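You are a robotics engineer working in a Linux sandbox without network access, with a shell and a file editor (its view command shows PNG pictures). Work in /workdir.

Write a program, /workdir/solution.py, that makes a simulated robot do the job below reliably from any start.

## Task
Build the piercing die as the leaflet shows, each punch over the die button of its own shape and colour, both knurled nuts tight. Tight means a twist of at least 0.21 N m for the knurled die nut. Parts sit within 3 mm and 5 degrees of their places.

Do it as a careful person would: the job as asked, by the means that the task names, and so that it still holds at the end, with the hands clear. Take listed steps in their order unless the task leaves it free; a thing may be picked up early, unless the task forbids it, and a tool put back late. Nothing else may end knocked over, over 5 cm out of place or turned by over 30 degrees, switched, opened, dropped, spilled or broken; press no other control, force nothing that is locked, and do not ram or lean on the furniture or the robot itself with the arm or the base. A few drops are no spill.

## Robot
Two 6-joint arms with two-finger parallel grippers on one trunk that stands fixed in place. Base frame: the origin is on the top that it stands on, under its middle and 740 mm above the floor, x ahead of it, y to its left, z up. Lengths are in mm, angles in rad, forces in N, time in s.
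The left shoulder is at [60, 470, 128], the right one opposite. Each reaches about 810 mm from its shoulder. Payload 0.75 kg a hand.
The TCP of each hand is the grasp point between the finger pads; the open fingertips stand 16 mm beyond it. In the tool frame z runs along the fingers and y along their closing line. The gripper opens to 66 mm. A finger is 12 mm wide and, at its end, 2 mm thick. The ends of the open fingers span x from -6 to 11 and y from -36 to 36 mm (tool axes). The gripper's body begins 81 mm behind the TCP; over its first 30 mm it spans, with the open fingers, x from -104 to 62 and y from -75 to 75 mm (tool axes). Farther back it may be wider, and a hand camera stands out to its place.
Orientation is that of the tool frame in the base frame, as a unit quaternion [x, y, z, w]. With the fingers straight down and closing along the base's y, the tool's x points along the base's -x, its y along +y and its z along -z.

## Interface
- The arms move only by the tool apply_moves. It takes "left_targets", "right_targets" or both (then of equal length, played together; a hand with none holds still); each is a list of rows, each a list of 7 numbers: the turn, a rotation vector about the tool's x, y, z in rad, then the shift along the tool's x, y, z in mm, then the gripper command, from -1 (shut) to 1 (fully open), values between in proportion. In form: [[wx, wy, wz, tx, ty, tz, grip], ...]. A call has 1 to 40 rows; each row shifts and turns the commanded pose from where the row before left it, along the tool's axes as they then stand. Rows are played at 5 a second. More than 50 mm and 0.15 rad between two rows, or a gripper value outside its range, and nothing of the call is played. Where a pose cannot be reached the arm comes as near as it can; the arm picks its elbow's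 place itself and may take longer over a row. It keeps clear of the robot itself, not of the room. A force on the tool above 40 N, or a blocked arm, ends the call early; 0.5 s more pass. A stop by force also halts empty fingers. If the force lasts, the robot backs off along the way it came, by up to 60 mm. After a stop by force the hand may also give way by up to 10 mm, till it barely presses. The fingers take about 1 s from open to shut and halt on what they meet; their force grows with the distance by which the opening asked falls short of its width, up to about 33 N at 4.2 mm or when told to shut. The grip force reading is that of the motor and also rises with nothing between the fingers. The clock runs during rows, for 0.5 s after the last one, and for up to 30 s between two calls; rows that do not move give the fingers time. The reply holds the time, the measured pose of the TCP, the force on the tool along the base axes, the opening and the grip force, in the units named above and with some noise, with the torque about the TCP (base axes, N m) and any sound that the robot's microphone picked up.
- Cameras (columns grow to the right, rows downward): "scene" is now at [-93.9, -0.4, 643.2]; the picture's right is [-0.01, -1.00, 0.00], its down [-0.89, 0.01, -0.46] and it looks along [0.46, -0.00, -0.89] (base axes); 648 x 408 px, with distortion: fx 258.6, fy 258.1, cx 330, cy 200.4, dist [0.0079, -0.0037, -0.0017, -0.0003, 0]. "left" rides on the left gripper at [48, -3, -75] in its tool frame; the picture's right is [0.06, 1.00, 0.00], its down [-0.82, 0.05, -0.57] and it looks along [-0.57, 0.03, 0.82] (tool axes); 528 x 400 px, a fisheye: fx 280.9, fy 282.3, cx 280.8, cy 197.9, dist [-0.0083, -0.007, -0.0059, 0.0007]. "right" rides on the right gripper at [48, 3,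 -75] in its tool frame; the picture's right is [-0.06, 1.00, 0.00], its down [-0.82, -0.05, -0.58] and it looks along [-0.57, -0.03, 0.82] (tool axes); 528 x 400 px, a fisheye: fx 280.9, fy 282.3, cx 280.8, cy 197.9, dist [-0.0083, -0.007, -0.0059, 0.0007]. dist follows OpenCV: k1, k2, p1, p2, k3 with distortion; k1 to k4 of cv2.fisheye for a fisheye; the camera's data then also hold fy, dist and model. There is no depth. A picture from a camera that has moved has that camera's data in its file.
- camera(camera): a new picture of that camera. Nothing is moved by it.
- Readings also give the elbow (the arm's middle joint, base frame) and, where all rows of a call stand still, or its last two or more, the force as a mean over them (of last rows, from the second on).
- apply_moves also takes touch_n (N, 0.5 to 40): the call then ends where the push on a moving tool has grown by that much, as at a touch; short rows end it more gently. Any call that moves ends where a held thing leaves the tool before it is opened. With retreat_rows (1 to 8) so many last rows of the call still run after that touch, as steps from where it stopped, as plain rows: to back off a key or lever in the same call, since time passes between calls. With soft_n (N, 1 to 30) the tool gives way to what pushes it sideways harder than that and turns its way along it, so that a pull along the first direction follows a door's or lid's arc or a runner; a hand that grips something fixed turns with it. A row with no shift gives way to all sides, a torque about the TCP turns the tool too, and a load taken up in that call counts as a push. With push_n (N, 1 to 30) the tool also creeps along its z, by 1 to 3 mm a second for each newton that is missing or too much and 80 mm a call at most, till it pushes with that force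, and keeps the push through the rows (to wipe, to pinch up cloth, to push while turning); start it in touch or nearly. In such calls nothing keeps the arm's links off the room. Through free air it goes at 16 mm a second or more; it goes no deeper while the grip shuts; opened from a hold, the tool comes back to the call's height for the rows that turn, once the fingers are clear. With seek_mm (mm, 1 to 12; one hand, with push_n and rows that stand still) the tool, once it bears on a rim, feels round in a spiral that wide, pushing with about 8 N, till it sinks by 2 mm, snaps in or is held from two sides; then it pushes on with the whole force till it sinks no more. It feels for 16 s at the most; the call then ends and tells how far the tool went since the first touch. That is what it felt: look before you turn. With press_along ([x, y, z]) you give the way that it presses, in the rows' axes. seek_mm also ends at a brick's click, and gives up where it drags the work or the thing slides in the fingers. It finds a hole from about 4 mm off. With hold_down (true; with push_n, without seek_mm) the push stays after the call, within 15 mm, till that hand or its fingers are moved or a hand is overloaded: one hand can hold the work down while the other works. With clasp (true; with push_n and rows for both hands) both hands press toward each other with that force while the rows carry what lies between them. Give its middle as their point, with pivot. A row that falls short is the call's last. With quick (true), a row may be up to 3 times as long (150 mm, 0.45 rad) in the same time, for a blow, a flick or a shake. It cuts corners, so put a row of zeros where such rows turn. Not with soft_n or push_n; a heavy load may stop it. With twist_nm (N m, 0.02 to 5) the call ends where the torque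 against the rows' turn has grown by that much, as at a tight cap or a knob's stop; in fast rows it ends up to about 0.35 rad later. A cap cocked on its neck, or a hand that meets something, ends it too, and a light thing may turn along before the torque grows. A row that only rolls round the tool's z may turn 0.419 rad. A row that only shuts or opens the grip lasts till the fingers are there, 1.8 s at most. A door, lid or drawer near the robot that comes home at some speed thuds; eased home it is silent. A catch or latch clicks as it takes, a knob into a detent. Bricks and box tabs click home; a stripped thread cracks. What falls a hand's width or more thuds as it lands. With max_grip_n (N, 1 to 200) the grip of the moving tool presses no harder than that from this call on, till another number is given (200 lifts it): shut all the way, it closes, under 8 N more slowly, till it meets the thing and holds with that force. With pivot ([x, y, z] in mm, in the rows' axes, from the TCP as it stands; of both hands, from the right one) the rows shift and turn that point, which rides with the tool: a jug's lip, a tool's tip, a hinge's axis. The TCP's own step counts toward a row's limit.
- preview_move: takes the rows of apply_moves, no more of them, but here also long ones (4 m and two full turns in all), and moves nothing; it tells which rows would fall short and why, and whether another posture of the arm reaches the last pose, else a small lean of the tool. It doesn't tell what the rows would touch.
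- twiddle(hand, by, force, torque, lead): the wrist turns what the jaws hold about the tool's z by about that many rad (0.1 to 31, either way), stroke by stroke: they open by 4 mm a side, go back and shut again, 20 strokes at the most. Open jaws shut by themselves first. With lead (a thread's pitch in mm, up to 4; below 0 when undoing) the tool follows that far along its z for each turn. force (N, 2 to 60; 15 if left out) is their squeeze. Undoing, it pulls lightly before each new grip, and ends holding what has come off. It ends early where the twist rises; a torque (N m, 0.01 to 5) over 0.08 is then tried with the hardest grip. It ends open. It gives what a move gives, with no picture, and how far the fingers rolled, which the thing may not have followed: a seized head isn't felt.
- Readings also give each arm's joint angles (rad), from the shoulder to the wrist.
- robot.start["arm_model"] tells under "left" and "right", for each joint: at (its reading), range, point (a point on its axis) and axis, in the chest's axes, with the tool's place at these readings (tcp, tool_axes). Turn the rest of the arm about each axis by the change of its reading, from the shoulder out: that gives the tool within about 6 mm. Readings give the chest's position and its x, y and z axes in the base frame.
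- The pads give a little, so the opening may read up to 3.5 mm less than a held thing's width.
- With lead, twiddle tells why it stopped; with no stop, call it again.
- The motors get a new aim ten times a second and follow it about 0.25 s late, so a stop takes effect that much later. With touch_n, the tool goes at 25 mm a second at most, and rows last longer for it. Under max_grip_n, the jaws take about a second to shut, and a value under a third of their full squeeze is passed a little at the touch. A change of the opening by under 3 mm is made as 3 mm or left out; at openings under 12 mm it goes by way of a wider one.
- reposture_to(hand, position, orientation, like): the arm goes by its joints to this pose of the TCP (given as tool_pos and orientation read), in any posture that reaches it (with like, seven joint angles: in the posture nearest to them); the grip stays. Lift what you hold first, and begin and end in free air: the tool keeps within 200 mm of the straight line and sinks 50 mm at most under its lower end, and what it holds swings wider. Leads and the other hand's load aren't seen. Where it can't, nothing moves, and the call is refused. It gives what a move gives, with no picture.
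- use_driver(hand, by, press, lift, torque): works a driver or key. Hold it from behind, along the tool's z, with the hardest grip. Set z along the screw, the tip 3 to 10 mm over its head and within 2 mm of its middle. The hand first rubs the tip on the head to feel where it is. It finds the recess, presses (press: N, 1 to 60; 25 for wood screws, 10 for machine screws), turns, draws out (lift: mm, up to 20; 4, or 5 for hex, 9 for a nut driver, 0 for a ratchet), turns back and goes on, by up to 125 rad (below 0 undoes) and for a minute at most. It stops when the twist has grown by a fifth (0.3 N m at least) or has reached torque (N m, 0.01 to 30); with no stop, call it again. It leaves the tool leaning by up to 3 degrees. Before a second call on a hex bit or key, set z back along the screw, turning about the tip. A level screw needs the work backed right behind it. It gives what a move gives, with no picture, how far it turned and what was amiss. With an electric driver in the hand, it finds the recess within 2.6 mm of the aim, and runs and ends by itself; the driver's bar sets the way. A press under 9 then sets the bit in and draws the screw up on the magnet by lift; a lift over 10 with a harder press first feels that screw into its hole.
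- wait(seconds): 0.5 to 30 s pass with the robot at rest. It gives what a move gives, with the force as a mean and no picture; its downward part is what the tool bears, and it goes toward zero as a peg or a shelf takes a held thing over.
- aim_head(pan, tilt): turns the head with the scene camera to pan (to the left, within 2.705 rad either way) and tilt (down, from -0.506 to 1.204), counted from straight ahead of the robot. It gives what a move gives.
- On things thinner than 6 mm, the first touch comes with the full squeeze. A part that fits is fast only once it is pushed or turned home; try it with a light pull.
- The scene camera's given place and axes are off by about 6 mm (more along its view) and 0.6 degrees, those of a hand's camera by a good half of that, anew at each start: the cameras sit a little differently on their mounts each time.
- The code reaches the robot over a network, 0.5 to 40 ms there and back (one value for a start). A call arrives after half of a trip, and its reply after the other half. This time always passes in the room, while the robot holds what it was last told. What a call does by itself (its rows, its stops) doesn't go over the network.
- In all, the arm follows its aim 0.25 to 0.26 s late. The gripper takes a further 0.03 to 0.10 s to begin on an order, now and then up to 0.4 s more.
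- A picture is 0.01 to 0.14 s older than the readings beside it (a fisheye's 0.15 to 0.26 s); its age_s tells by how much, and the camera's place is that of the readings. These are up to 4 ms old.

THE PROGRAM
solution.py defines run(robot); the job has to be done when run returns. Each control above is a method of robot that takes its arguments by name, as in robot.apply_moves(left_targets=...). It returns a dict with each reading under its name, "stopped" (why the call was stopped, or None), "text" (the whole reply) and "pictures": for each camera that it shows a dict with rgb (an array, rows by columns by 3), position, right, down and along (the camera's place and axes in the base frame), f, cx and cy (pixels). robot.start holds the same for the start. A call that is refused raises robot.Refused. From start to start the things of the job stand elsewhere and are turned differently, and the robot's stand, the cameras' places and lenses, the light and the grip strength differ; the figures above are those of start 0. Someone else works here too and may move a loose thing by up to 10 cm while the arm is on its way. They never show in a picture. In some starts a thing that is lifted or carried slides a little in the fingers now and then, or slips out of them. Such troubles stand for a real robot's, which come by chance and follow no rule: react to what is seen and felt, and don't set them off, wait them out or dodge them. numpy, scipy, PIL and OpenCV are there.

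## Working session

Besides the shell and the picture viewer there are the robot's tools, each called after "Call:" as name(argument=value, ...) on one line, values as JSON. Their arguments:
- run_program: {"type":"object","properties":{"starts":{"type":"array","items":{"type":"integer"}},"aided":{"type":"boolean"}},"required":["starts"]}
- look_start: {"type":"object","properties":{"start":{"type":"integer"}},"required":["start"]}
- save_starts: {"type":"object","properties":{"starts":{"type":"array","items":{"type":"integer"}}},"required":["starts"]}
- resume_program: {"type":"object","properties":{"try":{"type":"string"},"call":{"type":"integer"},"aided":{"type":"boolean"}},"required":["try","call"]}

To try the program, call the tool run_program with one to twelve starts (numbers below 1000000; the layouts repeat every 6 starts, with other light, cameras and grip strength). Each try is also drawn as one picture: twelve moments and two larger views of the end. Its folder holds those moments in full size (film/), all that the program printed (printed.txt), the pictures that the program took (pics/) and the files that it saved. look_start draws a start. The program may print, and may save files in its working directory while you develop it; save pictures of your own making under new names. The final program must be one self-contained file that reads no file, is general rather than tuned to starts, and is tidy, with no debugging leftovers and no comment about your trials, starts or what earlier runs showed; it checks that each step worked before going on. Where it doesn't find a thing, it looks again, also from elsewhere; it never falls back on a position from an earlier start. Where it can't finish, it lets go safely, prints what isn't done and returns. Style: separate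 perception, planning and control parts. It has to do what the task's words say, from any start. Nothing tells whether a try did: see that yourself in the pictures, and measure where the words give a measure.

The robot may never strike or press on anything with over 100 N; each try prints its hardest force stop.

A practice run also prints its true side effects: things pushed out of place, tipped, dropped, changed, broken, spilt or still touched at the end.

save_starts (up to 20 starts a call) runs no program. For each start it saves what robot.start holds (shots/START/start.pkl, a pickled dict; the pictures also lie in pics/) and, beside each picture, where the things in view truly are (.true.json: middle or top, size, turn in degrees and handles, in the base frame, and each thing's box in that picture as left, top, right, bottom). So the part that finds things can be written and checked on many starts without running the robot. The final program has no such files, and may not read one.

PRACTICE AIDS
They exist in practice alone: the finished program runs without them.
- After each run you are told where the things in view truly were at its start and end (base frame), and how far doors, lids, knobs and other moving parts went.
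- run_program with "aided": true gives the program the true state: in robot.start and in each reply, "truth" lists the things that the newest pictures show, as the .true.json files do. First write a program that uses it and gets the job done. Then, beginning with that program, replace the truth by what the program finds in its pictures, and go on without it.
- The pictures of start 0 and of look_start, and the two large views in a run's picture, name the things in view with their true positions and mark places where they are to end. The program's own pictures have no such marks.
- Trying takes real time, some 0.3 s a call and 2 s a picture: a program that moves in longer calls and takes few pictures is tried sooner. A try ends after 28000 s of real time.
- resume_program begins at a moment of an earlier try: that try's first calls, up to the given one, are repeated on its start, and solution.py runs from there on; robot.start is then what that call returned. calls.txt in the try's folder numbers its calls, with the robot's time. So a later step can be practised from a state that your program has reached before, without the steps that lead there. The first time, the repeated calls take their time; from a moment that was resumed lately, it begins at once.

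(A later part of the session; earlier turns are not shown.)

```bash
cd /workdir && cat src/60_job.py; cat dev/hooks.py dev/build.py dev/ed.py; cat dev/x_retighten.py
```

```text
# ====================================================================== job

TRIES = 7
HEAD_TILT = 1.1


class Job:
    """The order of the work, and what to do when a step goes wrong."""

    def __init__(self, robot):
        self.robot = robot
        self.arms = {side: Worker(robot, side) for side in ('left', 'right')}
        self.world = World([arm.kinematics.shoulder for arm in self.arms.values()])
        for arm in self.arms.values():
            arm.world = self.world

    def use(self, side):
        """Get all but one arm out of the way; returns that one."""
        for arm in self.arms.values():
            if arm.side != side:
                arm.park()
        return self.arms.get(side)

    def scene(self):
        self.use(None)
        return View(self.robot.camera(camera='scene')['pictures']['scene'])

    def prepare(self):
        """Find everything with the head and let each arm get its bearings; failing that, look from elsewhere."""
        for pan in (0, 0.3, -0.3):
            if pan:
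                self.robot.aim_head(pan=pan, tilt=HEAD_TILT)
            try:
                self.world.survey(self.scene())
                for side in self.arms:
                    self.use(side).get_bearings()
                return
            except Setback as setback:
                print(f'Setback: {setback}.')
        raise Setback('the die cannot be found')

    def places_to_look(self, thing):
        """Where a lost thing was last, then where the head suspects it, then all over the table."""
        berth = self.world.berth(thing)
        yield carry(berth.place, thing.kind.shape.middle) if berth else thing.middle * (1, 1, 0)
        for find in self.world.search(self.scene(), thing)[:3]:
            yield carry(find.pose, thing.kind.shape.middle)
        yield from product((60, 200, 340), (-300, -150, 0, 150, 300), [0])

    def find(self, thing):
        for point in self.places_to_look(thing):
            arms = sorted(self.arms.values(), key=lambda arm: abs(np.linalg.norm(arm.kinematics.shoulder - point) - 380))
            arm = next((arm for arm, yaw in product(arms, (-45, 0, -90, -135, 45))
                        if self.use(arm.side).peer_at(point, 210, yaw)), None)
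            if arm and self.world.recognise(arm.look_round(), thing):
                return
        raise Setback(f'the {thing.kind.name} is nowhere to be seen')

    def planner(self, thing):
        calibrations = {side: arm.calibration for side, arm in self.arms.items()}
        return Planner(calibrations, thing.kind, self.world.bodies(thing), self.world.table_top)

    def leg_for(self, thing, seat, ask_robot=False):
        """The best first leg from where a thing is to a seat, or None."""
        planner, release = self.planner(thing), shift(z=seat.release)

        def passable(leg):
            way = planner.way_to(leg, thing.pose, self.arms[leg.side].pose, seat.entry + 22 if leg.final else 25)
            return way and (not ask_robot or self.use(leg.side).can_follow(way, 7))

        leg = planner.choose(thing.pose, release @ self.world.die @ seat.place, passable, thing.shunned)
        return leg._replace(goal=invert(release) @ leg.goal) if leg and leg.final else leg

    def cost(self, thing, seat):
        if self.world.has_entered(thing, seat):
            return -99
        leg = self.leg_for(thing, seat)
        return leg.cost if leg else 99

    def next_pair(self, seats):
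        """The part and the seat to do next: the easiest of the pairing that is easiest in all."""
        things = self.world.loose(seats[0].kind)
        seats = [seat for seat in seats if seat.kind is seats[0].kind]
        for thing in things:
            if thing.lost:
                self.find(thing)
        if len(seats) == 1:
            return things[0], seats[0]
        costs = [[self.cost(thing, seat) for thing in things] for seat in seats]
        trace('costs', np.round(costs, 1).tolist())  #dev
        order = min(permutations(range(len(things))), key=lambda order: sum(row[k] for row, k in zip(costs, order)))
        row = min(range(len(seats)), key=lambda row: costs[row][order[row]])
        return things[order[row]], seats[row]

    def choose_end(self, thing, seat):
        """Of a fallen part whose ends are alike, count the handier one as its top."""
        if thing.kind.reversible and not thing.upright:
            first, cost = thing.pose, self.cost(thing, seat)
            thing.pose = about(frame(position=thing.middle), (0, 0, 0, 0, 0, np.pi)) @ first
            if self.cost(thing, seat) > cost:
                thing.pose = first

    def fetch(self, thing, seat):
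        """Pick a thing up with the arm and the grasp that suit its seat; returns the leg begun."""
        self.choose_end(thing, seat)
        for _ in range(4):
            leg, middle, before = self.leg_for(thing, seat, True), thing.middle, thing.pose
            if not leg:
                raise thing.lose('cannot be taken to its place from where it seems to be')
            trace('leg', thing.kind.name, leg.side, 'final' if leg.final else show(leg.goal), round(leg.cost, 1), show(thing.pose @ leg.hold @ DOWN))  #dev
            arm = self.use(leg.side)
            arm.look_over(thing, leg.hold, HOVER)
            if np.linalg.norm(thing.middle - middle) < 4 and abs(heading(thing.pose @ invert(before))) < 0.12:
                break
        thing.shunned.append(leg)
        arm.take(thing, leg.hold)
        return leg

    def bring(self, thing, seat):
        """Carry a thing into its seat, by way of the table if need be; returns the arm that let go of it."""
        for _ in range(4):
            leg = self.fetch(thing, seat)
            arm = self.arms[leg.side]
            if leg.final:
                thing.pose = arm.insert(seat, leg.goal)
                return arm
            arm.set_down(leg.goal)
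        raise Setback(f'the {thing.kind.name} gets no nearer to its place')

    def hand_over(self, thing, seat):
        """Bring the handiest arm over a thing that is in its seat; returns that arm."""
        planner, place = self.planner(thing), shift(z=seat.release) @ self.world.die @ seat.place
        costs = planner.table(place, 0)
        for side, *grasp in sorted(costs, key=costs.get)[:12]:
            if self.use(side).reach(shift(z=30) @ place @ planner.holds[tuple(grasp)]):
                return self.arms[side]
        raise Setback(f'no arm gets to the {thing.kind.name}')

    def fit(self, thing, seat):
        if self.world.has_entered(thing, seat):
            arm, thing.pose = self.hand_over(thing, seat), shift(z=(seat.place - thing.pose)[2, 3]) @ thing.pose
            arm.look_round()
        else:
            arm = self.bring(thing, seat)
        pressed = seat.release and seat.kind is not NUT and arm.press_home(thing.pose)
        arm.withdraw()
        if not (pressed or thing.kind is NUT or not seat.release and self.world.is_home(arm.look_round(), thing)):
            raise thing.lose('is not home')
        thing.seat = seat

    def tighten(self, nut):
        arm = self.hand_over(nut, nut.seat)
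        arm.tighten(nut)
        nut.tight = self.world.is_home(arm.look_round(), nut)
        if not nut.tight:
            raise Setback('the nut is stiff but not down')

    def advance(self):
        world = self.world
        checkpoint(self, world.undone()[0] if not world.slack_nuts() else 'tighten')  #dev
        if world.slack_nuts():
            self.tighten(world.slack_nuts()[0])
        else:
            self.fit(*self.next_pair(next(world.vacant(seats) for seats in STEPS if world.vacant(seats))))

    def build(self):
        """Work through the leaflet's steps; each gets several tries."""
        setbacks = Counter()
        while self.world.undone():
            stage = len(self.world.undone())
            try:
                self.advance()
            except Setback as setback:
                trace('SETBACK', setback)  #dev
                setbacks[stage] += 1
                if setbacks[stage] == TRIES:
                    raise
                print(f'Setback: {setback}.')
                self.get_clear()

    def get_clear(self):
        for arm in self.arms.values():
            if not arm.parked:
                arm.get_clear()

    def finish(self):
        for arm in self.arms.values():
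            with suppress(Setback):
                arm.park()
        undone = self.world.undone()
        print('Not done: ' + ', '.join(undone) + '.' if undone else 'The die is built and both nuts are tight.')


def run(robot):
    job = Job(robot)
    try:
        job.prepare()
        job.build()
    except Setback as setback:
        print(f'Giving up: {setback}.')
        job.get_clear()
    job.finish()

# ---- dev hooks
import pickle as _pk, time as _tm, os as _os, traceback as _tb
np.set_printoptions(precision=2,suppress=True,linewidth=200)
_SAID=set();_LOG=[None];_SPY=[None];_T0=_tm.time();_NF=[0]
def show(M): return np.r_[M[:3,3],np.degrees(vector_of(M[:3,:3]))].round(1)
class Spy:
    def __init__(s,robot,n=0): s._r=robot;s.start=robot.start;s.Refused=robot.Refused;s.n=n;s.truth=None;s.t=0
    def __getattr__(s,k):
        f=getattr(s._r,k)
        def g(**a):
            try: r=f(**a)
            except s.Refused as e: trace('REFUSED',k,e);raise
            s.n+=1;s.truth=r.get('truth',s.truth);s.t=r.get('time_s',s.t)
            if k=='preview_move' and 'every row' not in r['text']: trace('preview',r['text'][:200])
            return r
        return g
def trace(*a):
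    if _SPY[0] is None:
        if _os.environ.get('TRACE'): print(*a)
        return
    if _LOG[0] is None:_LOG[0]=open('log.txt','w',buffering=1)
    _LOG[0].write(f'{_SPY[0].n} '+' '.join(str(x) for x in a)+'\n')
def tell(r): return [l for l in r['text'].splitlines() if not any(l.startswith(k) for k in('time_s','left_','right_','chest','head pan','left joints','right joints','truth'))]
def trace_arm(a,tag,target,point):
    trace(tag,carry(a.pose,point)-carry(target,point),np.degrees(vector_of(a.pose[:3,:3]@target[:3,:3].T)).round(1),'lead',((a.aim-a.joints)*1e3).round().astype(int),'F',np.round(a.reply[a.side+'_force']).astype(int))
def trace_fit(tag,view,shape,expected,fit,others):
    if _SPY[0] is None: return
    _NF[0]+=1;d=to_twist(frame(fit.pose[:3,:3]@expected[:3,:3].T,carry(fit.pose,shape.middle)-carry(expected,shape.middle)));d[3:]/=DEG
    trace(f'fit#{_NF[0]}',tag,round(fit.quality,2),fit.count,d.round(1))
    _os.makedirs('dbg',exist_ok=True)
    _pk.dump(dict(tag=tag,pic=cv2.imencode('.png',view.picture['rgb'])[1],meta={k:v for k,v in view.picture.items() if k!='rgb'},pose=view.pose,expected=expected,fit=fit.pose,q=fit.quality,shape=_name(shape),screens=[(getattr(b.shape,'gap',None),b.pose) for b in view.screens],others=[(_name(b.shape),b.pose) for b in others],n=_SPY[0].n),open(f'dbg/{_NF[0]:04d}.pkl','wb'))
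_KINDS={k.name:k for k in [BASE,RACK,*STOCK]};_SEATS=[s for ss in STEPS for s in ss]
def _name(shape): return next((n for n,k in _KINDS.items() if k.shape is shape),None)
_fs=finger_shape
def finger_shape(gap):
    s=_fs(gap);s.gap=gap;return s
class _P(_pk.Pickler):
    def persistent_id(s,o):
        if isinstance(o,Spy): return ('robot',)
        if isinstance(o,type) and globals().get(o.__name__) is o: return ('g',o.__name__)
        if isinstance(o,Kind): return ('k',o.name)
        if isinstance(o,Seat): return ('s',[i for i,x in enumerate(_SEATS) if x is o][0])
class _U(_pk.Unpickler):
    def persistent_load(s,p): return _SPY[0] if p[0]=='robot' else globals()[p[1]] if p[0]=='g' else _KINDS[p[1]] if p[0]=='k' else _SEATS[p[1]]
def checkpoint(job,name):
    if _SPY[0] is None: return
    for t in _SPY[0].truth or ():
        if t['centre'][2]>24 and abs(t['centre'][0]-job.world.die[0,3])<25 and abs(t['centre'][1]-job.world.die[1,3])<110 and t['name'] not in _SAID: _SAID.add(t['name']);trace('TRUTH',t['name'],t['centre'],t['foot_top_z'],t['yaw'],t['tilt'])
    trace('CHECKPOINT',name,f'robot {_SPY[0].t:.0f}s real {_tm.time()-_T0:.0f}s');_P(open(f'ck_{_SPY[0].n}.pkl','wb')).dump(job)
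    if STOP_AT and name.startswith(STOP_AT): raise KeyboardInterrupt
_run=run
def run(robot):
    try:
        if RESUME:
            _SPY[0]=Spy(robot,int(RESUME.split('_')[-1][:-4]));job=_U(open(RESUME,'rb')).load();RESUMED(job)
        else:
            _SPY[0]=Spy(robot);_run(_SPY[0])
    except KeyboardInterrupt: pass
    except Exception: trace(_tb.format_exc());print(_tb.format_exc()[-400:])
    trace('END',f'robot {_SPY[0].t:.0f}s real {_tm.time()-_T0:.0f}s');print('END',_SPY[0].n,f'{_tm.time()-_T0:.0f}s')
def RESUMED(job): job.build();job.finish()
def trace_nut(a,tag,truth=False):
    if _SPY[0] is None: return
    t=''
    if truth and _SPY[0].truth is not None:
        a.picture();p=carry(a.pose,TIPS);t=[(t['centre'],t['foot_top_z'],t['yaw'],t['tilt']) for t in _SPY[0].truth or () if 'nut' in t['name'] and abs(t['centre'][1]-p[1])<30]
    trace(tag,carry(a.pose,TIPS).round(1),'roll',a.joints[5].round(2),'lag',round((a.aim-a.joints)[5]*1e3),'twist',round(a.twist,2),'F',np.round(a.reply[a.side+'_force']).astype(int),a.gap,[l for l in tell(a.reply) if 'stops so far' not in l] or '',t)
"""python3 dev/build.py final | dev [RUN CALL] [stop=NAME] [extra=FILE]"""
import sys,glob
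a=[x for x in sys.argv[1:] if '=' not in x];o=dict(x.split('=') for x in sys.argv[1:] if '=' in x)
src='\n\n\n'.join(open(f).read().strip('\n') for f in sorted(glob.glob('/workdir/src/*.py')))+'\n'
if a[0]=='final': src=''.join(l for l in src.splitlines(True) if not l.rstrip().endswith('#dev'))
else:
    src+=open('/workdir/dev/hooks.py').read()+f"\nRESUME={repr(f'/workdir/runs/{a[1]}/ck_{a[2]}.pkl') if len(a)>1 else None}\nSTOP_AT={o.get('stop')!r}\n"
    if 'extra' in o: src+=open(o['extra']).read()
compile(src,'s','exec');open(o.get('out','/workdir/solution.py'),'w').write(src)
class Ed:
    def __init__(s,f): s.f='/workdir/src/'+f;s.s=open(s.f).read()
    def rep(s,a,b):
        assert s.s.count(a)==1,(s.s.count(a),a)
        s.s=s.s.replace(a,b);return s
    def cut(s,a,b,new):
        i=s.s.index(a);j=s.s.index(b,i) if b else len(s.s)
        s.s=s.s[:i]+new+s.s[j:];return s
    def save(s): open(s.f,'w').write(s.s)
def _run(robot):
    job=Job(robot)
    try:
        job.prepare();job.build()
        nuts=[t for t in job.world.things if t.kind is NUT]
        first=min(nuts,key=lambda t:t.when)
        trace('RECHECK');job.tighten(first)
    except Setback as s:
        print('Giving up',s);job.get_clear()
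    job.finish()
_t=Job.tighten
def _tt(self,nut):
    nut.when=_SPY[0].n;_t(self,nut)
Job.tighten=_tt
```

```bash
cd /workdir && ls runs | tail -8; ls runs/020*; cat dev/lg.py; grep -n -E "CHECKPOINT|TRUTH|SETBACK" runs/020_8/log.txt 2>/dev/null | tail -40
```

```text
018_start2
018_start3
018_start4
018_start5
019_start7
019_start9
020_start6
020_start8
runs/020_start6:
calls.txt
ck_123.pkl
ck_1325.pkl
ck_1669.pkl
ck_1995.pkl
ck_216.pkl
ck_2346.pkl
ck_297.pkl
ck_367.pkl
ck_464.pkl
ck_533.pkl
ck_61.pkl
ck_615.pkl
ck_689.pkl
ck_766.pkl
ck_848.pkl
ck_927.pkl
ck_935.pkl
ck_996.pkl
dbg
film
film.png
log.txt
pics
printed.txt
solution.py

runs/020_start8:
calls.txt
ck_1012.pkl
ck_1068.pkl
ck_1133.pkl
ck_1320.pkl
ck_137.pkl
ck_1372.pkl
ck_1535.pkl
ck_213.pkl
ck_327.pkl
ck_405.pkl
ck_498.pkl
ck_570.pkl
ck_61.pkl
ck_646.pkl
ck_724.pkl
ck_791.pkl
ck_857.pkl
ck_933.pkl
dbg
film
film.png
log.txt
pics
printed.txt
solution.py
"""python3 dev/lg.py RUN [from] [to] [all] : compact log"""
import sys,re
run=sys.argv[1];a=int(sys.argv[2]) if len(sys.argv)>2 else 0;b=int(sys.argv[3]) if len(sys.argv)>3 else 10**9;full=len(sys.argv)>4
n=0
for l in open(f'/workdir/runs/{run}/log.txt'):
    m=re.match(r'(\d+) ',l)
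    if m:n=int(m[1])
    elif not l.startswith('<run') and 'Error' not in l: continue
    if not a<=n<=b: continue
    if not full and re.search(r' fit#\d+ (die|free|held) .*?(0\.[5-9]\d*|1\.0) \d+ \[',l): continue
    if not full and re.search(r'^\d+ (  trim|  load stayed|glide|confirms|examine)|fit#\d+ (?!seated|die|held).* 0\.[6-9]\d* \d+ \[',l): continue
    l=re.sub(r'-0\. ','0 ',l);l=re.sub(r'(\d)\.(?=[ \]])',r'\1',l);l=re.sub(r'\s+',' ',l).replace('[ ','[').replace(' ]',']').replace("'stops so far: 0', ",'').replace('-0]','0]')
    print(l[:260])
```

```bash
cd /workdir && python3 dev/lg.py 020_start8 1060 1700 | cut -c1-230 | awk 'NR<=175'
```

```text
1061 down [0.05 -0.46 0.18] [0.2 0.1 0] lead [-3 10 6 14 -2 -3] F [2 12 17] 
1063 HOME? [-0.4 -0.1 0.2 0.1 -0.2 -0.2] 
1068 fit#194 seated top shoe 0.67 258 [0.1 -0.8 -0.3 -0.2 0 -0.6] 
1068 TRUTH top shoe [161.0, -1.0, 106.0] [89.0, 122.0] -90.0 0 
1068 CHECKPOINT fitting the nut robot 1218s real 1171s 
1068 costs [[7.5, 3.7], [3.8, 0.0]] 
1069 leg nut right final 3.7 [46.3 -291.4 20 0 0 120] 
1083 grasp [0.75 1.04 0.01] [0.2 0.2 -0.2] lead [7 -21 -1 21 -2 -5] F [-3 12 -3] 
1085 gap 26.9 
1123 lined [0.47 1.88 0.31] [-0.7 -0.5 -0.4] lead [-3 -17 -8 18 -1 -1] F [-4 -22 -7] 
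1127 sunk [0.23 2.06 0.26] [-0.7 -0.4 -0.4] lead [-3 8 -9 17 0 0] F [-1 -8 6] 
1128 rubbed 1.5 
1128 sunk [-0.21 2.42 -4.71] [-1.3 -0.2 -0.5] lead [-4 -8 3 15 -8 -2] F [0 3 10] 
1129 caught [159.1 69 112.3] roll 2.71 lag -2 twist -0.01 F [0 3 9] 26.5 
1133 TRUTH knurled die nut [161.0, 59.0, 118.0] [108.0, 128.0] -123.0 0 
1133 CHECKPOINT tighten robot 1301s real 1271s 
1144 stroke -2.450904863929239 2.499095136070761 
1150 round nut [-0.62 0.34 0.25] [0.3 -0.1 0] lead [-7 -37 2 11 0 -7] F [2 -10 -3] 
1152 gap 26.9 
1154 gripped [158.8 67.7 111.1] roll 2.44 lag -12 twist 0.01 F [-1 8 2] 26.9 
1156 turned [159.4 68.3 109.7] roll -2.49 lag -20 twist 0.09 F [0 6 0] 26.9 [([160.0, 59.0, 117.0], [107.0, 127.0], -46.0, 0)] 
1157 wrenched [159.4 68.3 109.7] roll -2.49 lag -20 twist 0.09 F [0 6 0] 26.9 [([160.0, 59.0, 117.0], [107.0, 127.0], -46.0, 0)] 
1165 round nut [-0.96 0.68 0.05] [0.3 0.1 0] lead [-8 6 -7 9 7 -17] F [-1 0 3] 
1167 gap 26.5 
1169 gripped [158.2 68.5 110.1] roll 2.45 lag -13 twist -0.04 F [2 -2 6] 26.5 
1171 turned [158.6 68.8 108.2] roll -2.49 lag -23 twist 0.13 F [-1 8 2] 26.1 [([160.0, 59.0, 116.0], [106.0, 126.0], 34.0, 0)] 
1172 wrenched [158.6 68.8 108.2] roll -2.49 lag -23 twist 0.13 F [-1 8 2] 26.1 [([160.0, 59.0, 116.0], [106.0, 126.0], 34.0, 0)] 
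1177 round nut [-0.04 -0.01 0.55] [-0.3 -0.2 0] lead [-6 -35 -8 9 1 -18] F [3 -11 -2] 
1179 gap 26.9 
1181 gripped [158.7 67.4 111.6] roll 2.45 lag -15 twist -0.01 F [-1 5 6] 26.9 
1183 turned [159.7 67.8 109.7] roll -2.49 lag -23 twist 0.03 F [-1 5 4] 26.9 [([160.0, 59.0, 115.0], [106.0, 125.0], 111.0, 0)] 
1184 wrenched [159.7 67.8 109.7] roll -2.49 lag -23 twist 0.03 F [-1 5 4] 26.9 [([160.0, 59.0, 115.0], [106.0, 125.0], 111.0, 0)] 
1192 round nut [0 -0.02 2.11] [-0.8 -0.8 0] lead [-10 -30 -11 16 13 -23] F [5 -19 2] 
1194 gap 26.5 
1196 gripped [157.9 67.2 113] roll 2.46 lag -23 twist -0.0 F [0 0 9] 26.5 
1198 turned [159.3 67.7 111] roll -2.5 lag -26 twist 0.1 F [1 1 6] 26.5 [([160.0, 59.0, 114.0], [105.0, 124.0], -176.0, 0)] 
1199 wrenched [159.3 67.7 111] roll -2.5 lag -26 twist 0.1 F [1 1 6] 26.5 [([160.0, 59.0, 114.0], [105.0, 124.0], -176.0, 0)] 
1207 round nut [0.28 0.11 -0.41] [-0.6 -0.4 0] lead [-9 3 -16 9 6 -8] F [-5 15 -3] 
1209 gap 26.9 
1211 gripped [158.7 67.2 110.8] roll 2.43 lag -16 twist -0.05 F [-4 13 3] 26.9 
1213 turned [159.5 67.6 109.2] roll -2.49 lag -28 twist 0.04 F [-2 11 1] 26.9 [([160.0, 58.0, 113.0], [104.0, 123.0], -97.0, 0)] 
1214 wrenched [159.5 67.6 109.2] roll -2.49 lag -28 twist 0.04 F [-2 11 1] 26.9 [([160.0, 58.0, 113.0], [104.0, 123.0], -97.0, 0)] 
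1218 round nut [0.05 0.32 -0.13] [-0.5 -0.8 0] lead [-9 -37 -7 17 7 -15] F [3 -12 -4] 
1220 gap 26.5 
1222 gripped [159 67.4 110.9] roll 2.46 lag -14 twist 0.01 F [-2 14 2] 26.5 
1224 turned [159.3 67.6 108.9] roll -2.49 lag -26 twist 0.05 F [0 2 6] 26.5 [([160.0, 58.0, 112.0], [103.0, 122.0], -25.0, 0)] 
1225 wrenched [159.3 67.6 108.9] roll -2.49 lag -26 twist 0.05 F [0 2 6] 26.5 [([160.0, 58.0, 112.0], [103.0, 122.0], -25.0, 0)] 
1233 round nut [0.31 1.07 0.61] [-0.3 -0.5 0] lead [-11 -37 -6 11 3 -17] F [4 -10 -3] 
1235 gap 26.9 
1237 gripped [159.5 67.6 112] roll 2.45 lag -17 twist 0.05 F [-3 9 3] 26.9 
1239 turned [158.6 68.4 110.3] roll -2.49 lag -27 twist 0.08 F [-2 2 7] 26.9 [([160.0, 58.0, 111.0], [102.0, 121.0], 52.0, 0)] 
1240 wrenched [158.6 68.4 110.3] roll -2.49 lag -27 twist 0.08 F [-2 2 7] 26.9 [([160.0, 58.0, 111.0], [102.0, 121.0], 52.0, 0)] 
1248 round nut [-0.03 0.46 -0.27] [-0.4 -0.5 0] lead [-11 5 -9 13 9 -22] F [1 -2 6] 
1250 gap 26.5 
1252 gripped [158.9 67.1 109.7] roll 2.45 lag -20 twist -0.03 F [-1 7 4] 26.5 
1254 turned [159.7 67.8 108] roll -2.48 lag -42 twist 0.33 F [-1 2 4] 26.5 [([161.0, 58.0, 110.0], [101.0, 120.0], 127.0, 0)] 
1255 wrenched [159.7 67.8 108] roll -2.48 lag -42 twist 0.33 F [-1 2 4] 26.5 [([161.0, 58.0, 110.0], [101.0, 120.0], 127.0, 0)] 
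1263 round nut [0.34 0.6 -0.09] [-0.4 -0.3 0] lead [-10 -35 -6 16 6 -15] F [2 -8 -4] 
1265 gap 26.9 
1267 gripped [159.4 67.3 110.9] roll 2.45 lag -20 twist -0.02 F [0 5 6] 26.9 
1268 lost aim ['stopped in row 6 (left hand): the torque grew by the amount asked; the commanded pose is now the measured one'] 
1269 rebase [] [0 -0.1 0.1 -0.1 0 -0.3] 
1270 turned [159.6 67.4 110.4] roll 1.83 lag -5 twist 0.2 F [-1 1 5] 26.5 [([160.0, 58.0, 110.0], [101.0, 120.0], 104.0, 0)] 
1271 wrench [159.6 67.4 110.4] roll 1.82 lag -20 twist 0.2 F [0 0 6] 26.5 
1272 wrench [159.5 67.5 110.4] roll 1.79 lag -22 twist 0.21 F [-1 1 5] 26.5 
1273 wrench [159.4 67.5 110.4] roll 1.77 lag -21 twist 0.31 F [-2 1 6] 26.5 
1274 wrench [159.4 67.5 110.4] roll 1.74 lag -22 twist 0.22 F [-1 0 5] 26.5 
1275 wrench [159.5 67.7 110.4] roll 1.72 lag -19 twist 0.23 F [0 1 4] 26.5 
1276 wrench [159.5 67.6 110.4] roll 1.7 lag -24 twist 0.26 F [0 0 4] 26.5 
1277 wrench [159.6 67.8 110.3] roll 1.67 lag -20 twist 0.28 F [-1 1 5] 26.5 
1278 wrench [159.5 67.7 110.3] roll 1.65 lag -26 twist 0.29 F [-2 7 3] 26.5 
1279 wrench [159.4 67.7 110.3] roll 1.62 lag -23 twist 0.31 F [-2 7 2] 26.5 
1280 wrench [159.6 67.7 110.2] roll 1.6 lag -25 twist 0.33 F [-1 4 7] 26.5 
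1281 wrench [159.5 67.7 110.2] roll 1.57 lag -26 twist 0.29 F [-3 6 3] 26.5 
1282 wrench [159.4 67.8 110.2] roll 1.55 lag -28 twist 0.34 F [-2 9 1] 26.5 
1283 wrench [159.4 67.8 110] roll 1.53 lag -32 twist 0.38 F [-1 6 4] 26.5 
1284 wrench [159.4 67.9 110] roll 1.5 lag -27 twist 0.39 F [-3 9 0] 26.5 
1285 wrench [159.3 67.9 109.9] roll 1.47 lag -26 twist 0.33 F [-3 8 1] 26.5 
1286 wrench [159.3 67.9 109.9] roll 1.45 lag -30 twist 0.35 F [-2 5 3] 26.5 
1287 wrench [159.3 67.8 109.8] roll 1.42 lag -24 twist 0.27 F [-1 -1 8] 26.5 
1288 wrench [159.4 67.8 109.9] roll 1.4 lag -33 twist 0.4 F [-1 4 5] 26.5 
1289 wrench [159.4 67.9 109.9] roll 1.38 lag -32 twist 0.49 F [-4 10 0] 26.5 
1290 wrench [159.3 67.8 109.7] roll 1.36 lag -39 twist 0.48 F [-2 6 3] 26.5 
1291 wrenched [159.3 67.8 109.7] roll 1.36 lag -39 twist 0.48 F [-2 6 3] 26.5 [([160.0, 59.0, 110.0], [100.0, 120.0], 80.0, 0)] 
1299 round nut [-0.46 -0.34 -0.66] [-0.5 0.7 0] lead [4 -41 -7 -4 -3 -4] F [3 -8 -5] 
1301 gap 26.5 
1304 gripped [158.6 67.1 110.3] roll 2.45 lag -2 twist 0.11 F [-3 7 6] 26.5 
1305 lost aim ['stopped in row 3 (left hand): the torque grew by the amount asked; the commanded pose is now the measured one'] 
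1306 rebase [] [0.1 0.1 0.4 -0.1 0 -0.4] 
1307 turned [158.3 67.3 109.2] roll 2.38 lag -7 twist 0.17 F [0 1 6] 26.5 [([160.0, 59.0, 110.0], [100.0, 120.0], 79.0, 0)] 
1308 wrench [158.3 67.3 109.2] roll 2.38 lag -28 twist 0.34 F [-1 2 5] 26.5 
1309 wrench [158.4 67.2 109.2] roll 2.36 lag -32 twist 0.46 F [-2 1 7] 26.5 
1310 wrench [158.4 67.2 109.2] roll 2.33 lag -33 twist 0.47 F [-2 4 4] 26.5 
1311 wrench [158.3 67.3 109.1] roll 2.3 lag -30 twist 0.4 F [-3 2 5] 26.5 
1312 wrench [158.3 67.3 109.1] roll 2.28 lag -30 twist 0.44 F [-2 3 4] 26.5 
1313 wrench [158.3 67.4 109.1] roll 2.25 lag -31 twist 0.39 F [-2 2 4] 26.5 
1314 wrench [158.2 67.5 109.1] roll 2.22 lag -25 twist 0.38 F [-3 10 2] 26.9 
1315 wrenched [158.2 67.5 109.1] roll 2.22 lag -25 twist 0.38 F [-3 10 2] 26.9 [([160.0, 59.0, 110.0], [100.0, 120.0], 73.0, 0)] 
1320 fit#209 seated nut 0.78 126 [0.3 0.9 0.1 0 0 0] 
1320 CHECKPOINT fitting the nut robot 1586s real 1874s 
1323 leg nut right final 3.8 [-18.1 -100.8 20 0 0 -60] 
1337 grasp [-0.39 0.35 -0.9] [0 0.2 0.1] lead [8 -45 1 3 -1 5] F [-2 12 -6] 
1339 gap 26.5 
1345 fit#217 guide punch plate 0.0 0 [1.4 2.4 0 0 0 0.2] 
1350 fit#220 guide punch plate 0.0 0 [0 0 0 0 0 0] 
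1361 lined [-0.2 -0.3 3.55] [-0.6 1.1 -0.2] lead [4 -17 0 6 -4 2] F [-4 -15 -4] 
1366 sunk [-0.74 0.42 -2.11] [-1.2 1.2 -0.1] lead [2 0 2 6 -3 1] F [-4 -12 6] 
1368 caught [158.8 -47.7 112.5] roll 1.67 lag 15 twist 0.14 F [-2 -10 7] 26.5 
1372 CHECKPOINT tighten robot 1655s real 1961s 
1375 fit#222 guide punch plate 0.0 0 [0 0 0 0 0 0] 
1381 stroke -2.5221845180774904 2.577815481922509 
1387 round nut [0.51 -0.51 -0.24] [0.1 -0.1 0] lead [2 -52 9 7 -2 5] F [2 12 -3] 
1389 gap 26.5 
1393 gripped [158.7 -48.6 110.7] roll -2.53 lag 5 twist -0.04 F [-3 -7 5] 26.5 
1395 turned [159 -48.5 108.9] roll 2.57 lag 17 twist 0.07 F [-2 -8 4] 26.5 [([160.0, -57.0, 117.0], [107.0, 127.0], 161.0, 0)] 
1396 wrenched [159 -48.5 108.9] roll 2.57 lag 17 twist 0.07 F [-2 -8 4] 26.5 [([160.0, -57.0, 117.0], [107.0, 127.0], 161.0, 0)] 
1404 round nut [0.61 0.35 -0.37] [-0.2 -0.3 0] lead [0 -15 8 11 1 4] F [-2 -9 0] 
1406 gap 26.9 
1409 gripped [159.1 -47.9 110.5] roll -2.51 lag -2 twist -0.03 F [-4 -12 2] 26.9 
1411 turned [159.1 -49.1 109.5] roll 2.56 lag 16 twist 0.2 F [-2 -15 3] 26.1 [([160.0, -57.0, 116.0], [107.0, 126.0], -116.0, 0)] 
1412 wrenched [159.1 -49.1 109.5] roll 2.56 lag 16 twist 0.2 F [-2 -15 3] 26.1 [([160.0, -57.0, 116.0], [107.0, 126.0], -116.0, 0)] 
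1420 round nut [-0.8 0.42 -0.52] [-0.8 -0.2 0] lead [0 -34 9 7 -2 4] F [-1 -7 -3] 
1422 gap 26.9 
1424 gripped [158.2 -47.8 111] roll -2.51 lag 1 twist 0.02 F [-2 -11 3] 26.9 
1426 turned [158.4 -47.8 109.6] roll 2.56 lag 22 twist 0.21 F [0 -7 4] 26.5 [([160.0, -57.0, 115.0], [106.0, 125.0], -47.0, 0)] 
1427 wrenched [158.4 -47.8 109.6] roll 2.56 lag 22 twist 0.21 F [0 -7 4] 26.5 [([160.0, -57.0, 115.0], [106.0, 125.0], -47.0, 0)] 
1435 round nut [0.09 -0.18 0.33] [-0.6 -0.1 0] lead [0 -59 23 9 1 -7] F [4 18 -2] 
1437 gap 26.9 
1440 gripped [158.3 -48 112.2] roll -2.53 lag 2 twist 0.02 F [-3 -13 3] 26.9 
1442 turned [158.7 -48.2 110.1] roll 2.55 lag 30 twist 0.29 F [-1 -6 7] 26.5 [([160.0, -57.0, 114.0], [105.0, 124.0], 37.0, 0)] 
1443 wrench [158.7 -48.2 110.1] roll 2.59 lag 18 twist 0.27 F [-3 -14 3] 26.5 
1444 wrenched [158.7 -48.2 110.1] roll 2.59 lag 18 twist 0.27 F [-3 -14 3] 26.5 [([160.0, -57.0, 114.0], [105.0, 124.0], 35.0, 0)] 
1452 round nut [-0.65 0.37 -0.21] [0.1 0.4 0] lead [2 -58 19 7 -1 4] F [3 12 -2] 
1454 gap 26.9 
1456 gripped [157.9 -48.5 111] roll -2.52 lag 2 twist 0.05 F [-2 -10 4] 26.9 
1458 turned [157.7 -47.1 109.2] roll 2.56 lag 20 twist 0.1 F [-4 -16 0] 26.9 [([159.0, -57.0, 113.0], [104.0, 123.0], 117.0, 0)] 
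1459 wrenched [157.7 -47.1 109.2] roll 2.56 lag 20 twist 0.1 F [-4 -16 0] 26.9 [([159.0, -57.0, 113.0], [104.0, 123.0], 117.0, 0)] 
1467 round nut [-0.41 0.38 -0.09] [-0.8 0.1 0] lead [2 -39 17 4 -4 0] F [-2 -5 -4] 
1469 gap 26.5 
1472 gripped [159 -47.1 113.9] roll -2.52 lag -2 twist -0.02 F [-4 -17 2] 26.5 
1473 lost aim ['stopped in row 21 (right hand): the torque grew by the amount asked; the commanded pose is now the measured one'] 
1474 rebase [] [0.1 0 -0.2 0.1 0.1 -0.2] 
1475 turned [157.2 -48.6 113] roll 0.01 lag 5 twist 0.1 F [1 0 7] 26.5 [([159.0, -57.0, 113.0], [103.0, 122.0], -28.0, 0)] 
1476 wrench [157.1 -48.6 112.9] roll 0.02 lag 16 twist 0.26 F [1 0 7] 26.5 
1477 wrench [157.2 -48.6 112.9] roll 0.04 lag 20 twist 0.24 F [0 -2 4] 26.5 
1478 wrench [157.2 -48.5 112.9] roll 0.07 lag 22 twist 0.3 F [0 -1 5] 26.5 
1479 wrench [157.2 -48.6 112.9] roll 0.09 lag 25 twist 0.32 F [-1 -3 4] 26.5 
1480 wrench [157.1 -48.6 112.9] roll 0.11 lag 24 twist 0.29 F [-1 -6 6] 26.5 
1481 wrench [157.1 -48.5 112.9] roll 0.14 lag 22 twist 0.27 F [-1 -4 5] 26.5 
1482 wrench [157 -48.5 112.9] roll 0.16 lag 25 twist 0.22 F [-1 -3 5] 26.5 
1483 wrench [157 -48.5 112.9] roll 0.19 lag 24 twist 0.33 F [-1 -4 4] 26.5 
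1484 wrench [156.9 -48.5 112.9] roll 0.21 lag 24 twist 0.3 F [-1 -4 6] 26.5 
1485 wrench [156.9 -48.5 112.8] roll 0.24 lag 21 twist 0.3 F [-1 -4 6] 26.5 
1486 wrench [157.1 -48.3 112.8] roll 0.27 lag 20 twist 0.17 F [0 -3 7] 26.5 
1487 wrench [157 -48.4 112.8] roll 0.3 lag 15 twist 0.19 F [0 -2 5] 26.5 
1488 wrench [157 -48.4 112.8] roll 0.32 lag 14 twist 0.18 F [0 -2 5] 26.5 
1489 wrench [157 -48.4 112.8] roll 0.35 lag 15 twist 0.19 F [1 -3 5] 26.5 
1490 wrench [157 -48.4 112.8] roll 0.37 lag 15 twist 0.24 F [1 -3 5] 26.5 
1491 wrench [157 -48.3 112.8] roll 0.39 lag 19 twist 0.19 F [-2 -4 4] 26.5 
1492 wrench [156.9 -48.2 112.8] roll 0.42 lag 18 twist 0.25 F [0 -2 7] 26.5 
1493 wrench [156.8 -48.3 112.8] roll 0.44 lag 19 twist 0.2 F [-2 -4 4] 26.5 
1494 wrench [156.8 -48.2 112.8] roll 0.47 lag 19 twist 0.18 F [-2 -6 4] 26.5 
1495 wrench [156.7 -48.2 112.7] roll 0.49 lag 20 twist 0.21 F [-1 -5 3] 26.5 
1496 wrenched [156.7 -48.2 112.7] roll 0.49 lag 20 twist 0.21 F [-1 -5 3] 26.5 [([159.0, -57.0, 113.0], [103.0, 122.0], -55.0, 0)] 
1504 round nut [-0.15 0.39 -0.33] [-0.7 0.4 0] lead [0 -35 -2 -3 5 4] F [3 17 1] 
1506 gap 26.9 
1508 gripped [156.1 -50.2 108] roll -2.53 lag 3 twist 0.03 F [1 7 4] 26.9 
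1509 lost aim ['stopped in row 9 (right hand): the held thing left the tool; the commanded pose is now the measured one'] 
1510 rebase [] [-1.9 0.8 0.2 -0.1 -0.3 -0.1] 
1511 turned [138 -43.1 108.2] roll -1.38 lag 0 twist 0.06 F [-2 -1 6] 0.0 [([161.0, -58.0, 113.0], [103.0, 122.0], -44.0, 0)] 
1512 wrench [137.3 -42.8 107.5] roll -1.36 lag 2 twist 0.02 F [-2 1 6] 0.0 
1513 wrench [137.2 -42.8 107.4] roll -1.34 lag 8 twist 0.02 F [-3 -4 3] 0.0 
1514 wrench [137 -42.9 107.3] roll -1.31 lag 6 twist 0.04 F [-3 -4 2] 0.0 
1515 wrench [136.8 -42.7 107.1] roll -1.29 lag 7 twist 0.09 F [-3 -2 5] 0.0 
1516 wrench [136.7 -42.7 107.1] roll -1.26 lag 2 twist 0.05 F [-2 -2 3] 0.0 
```

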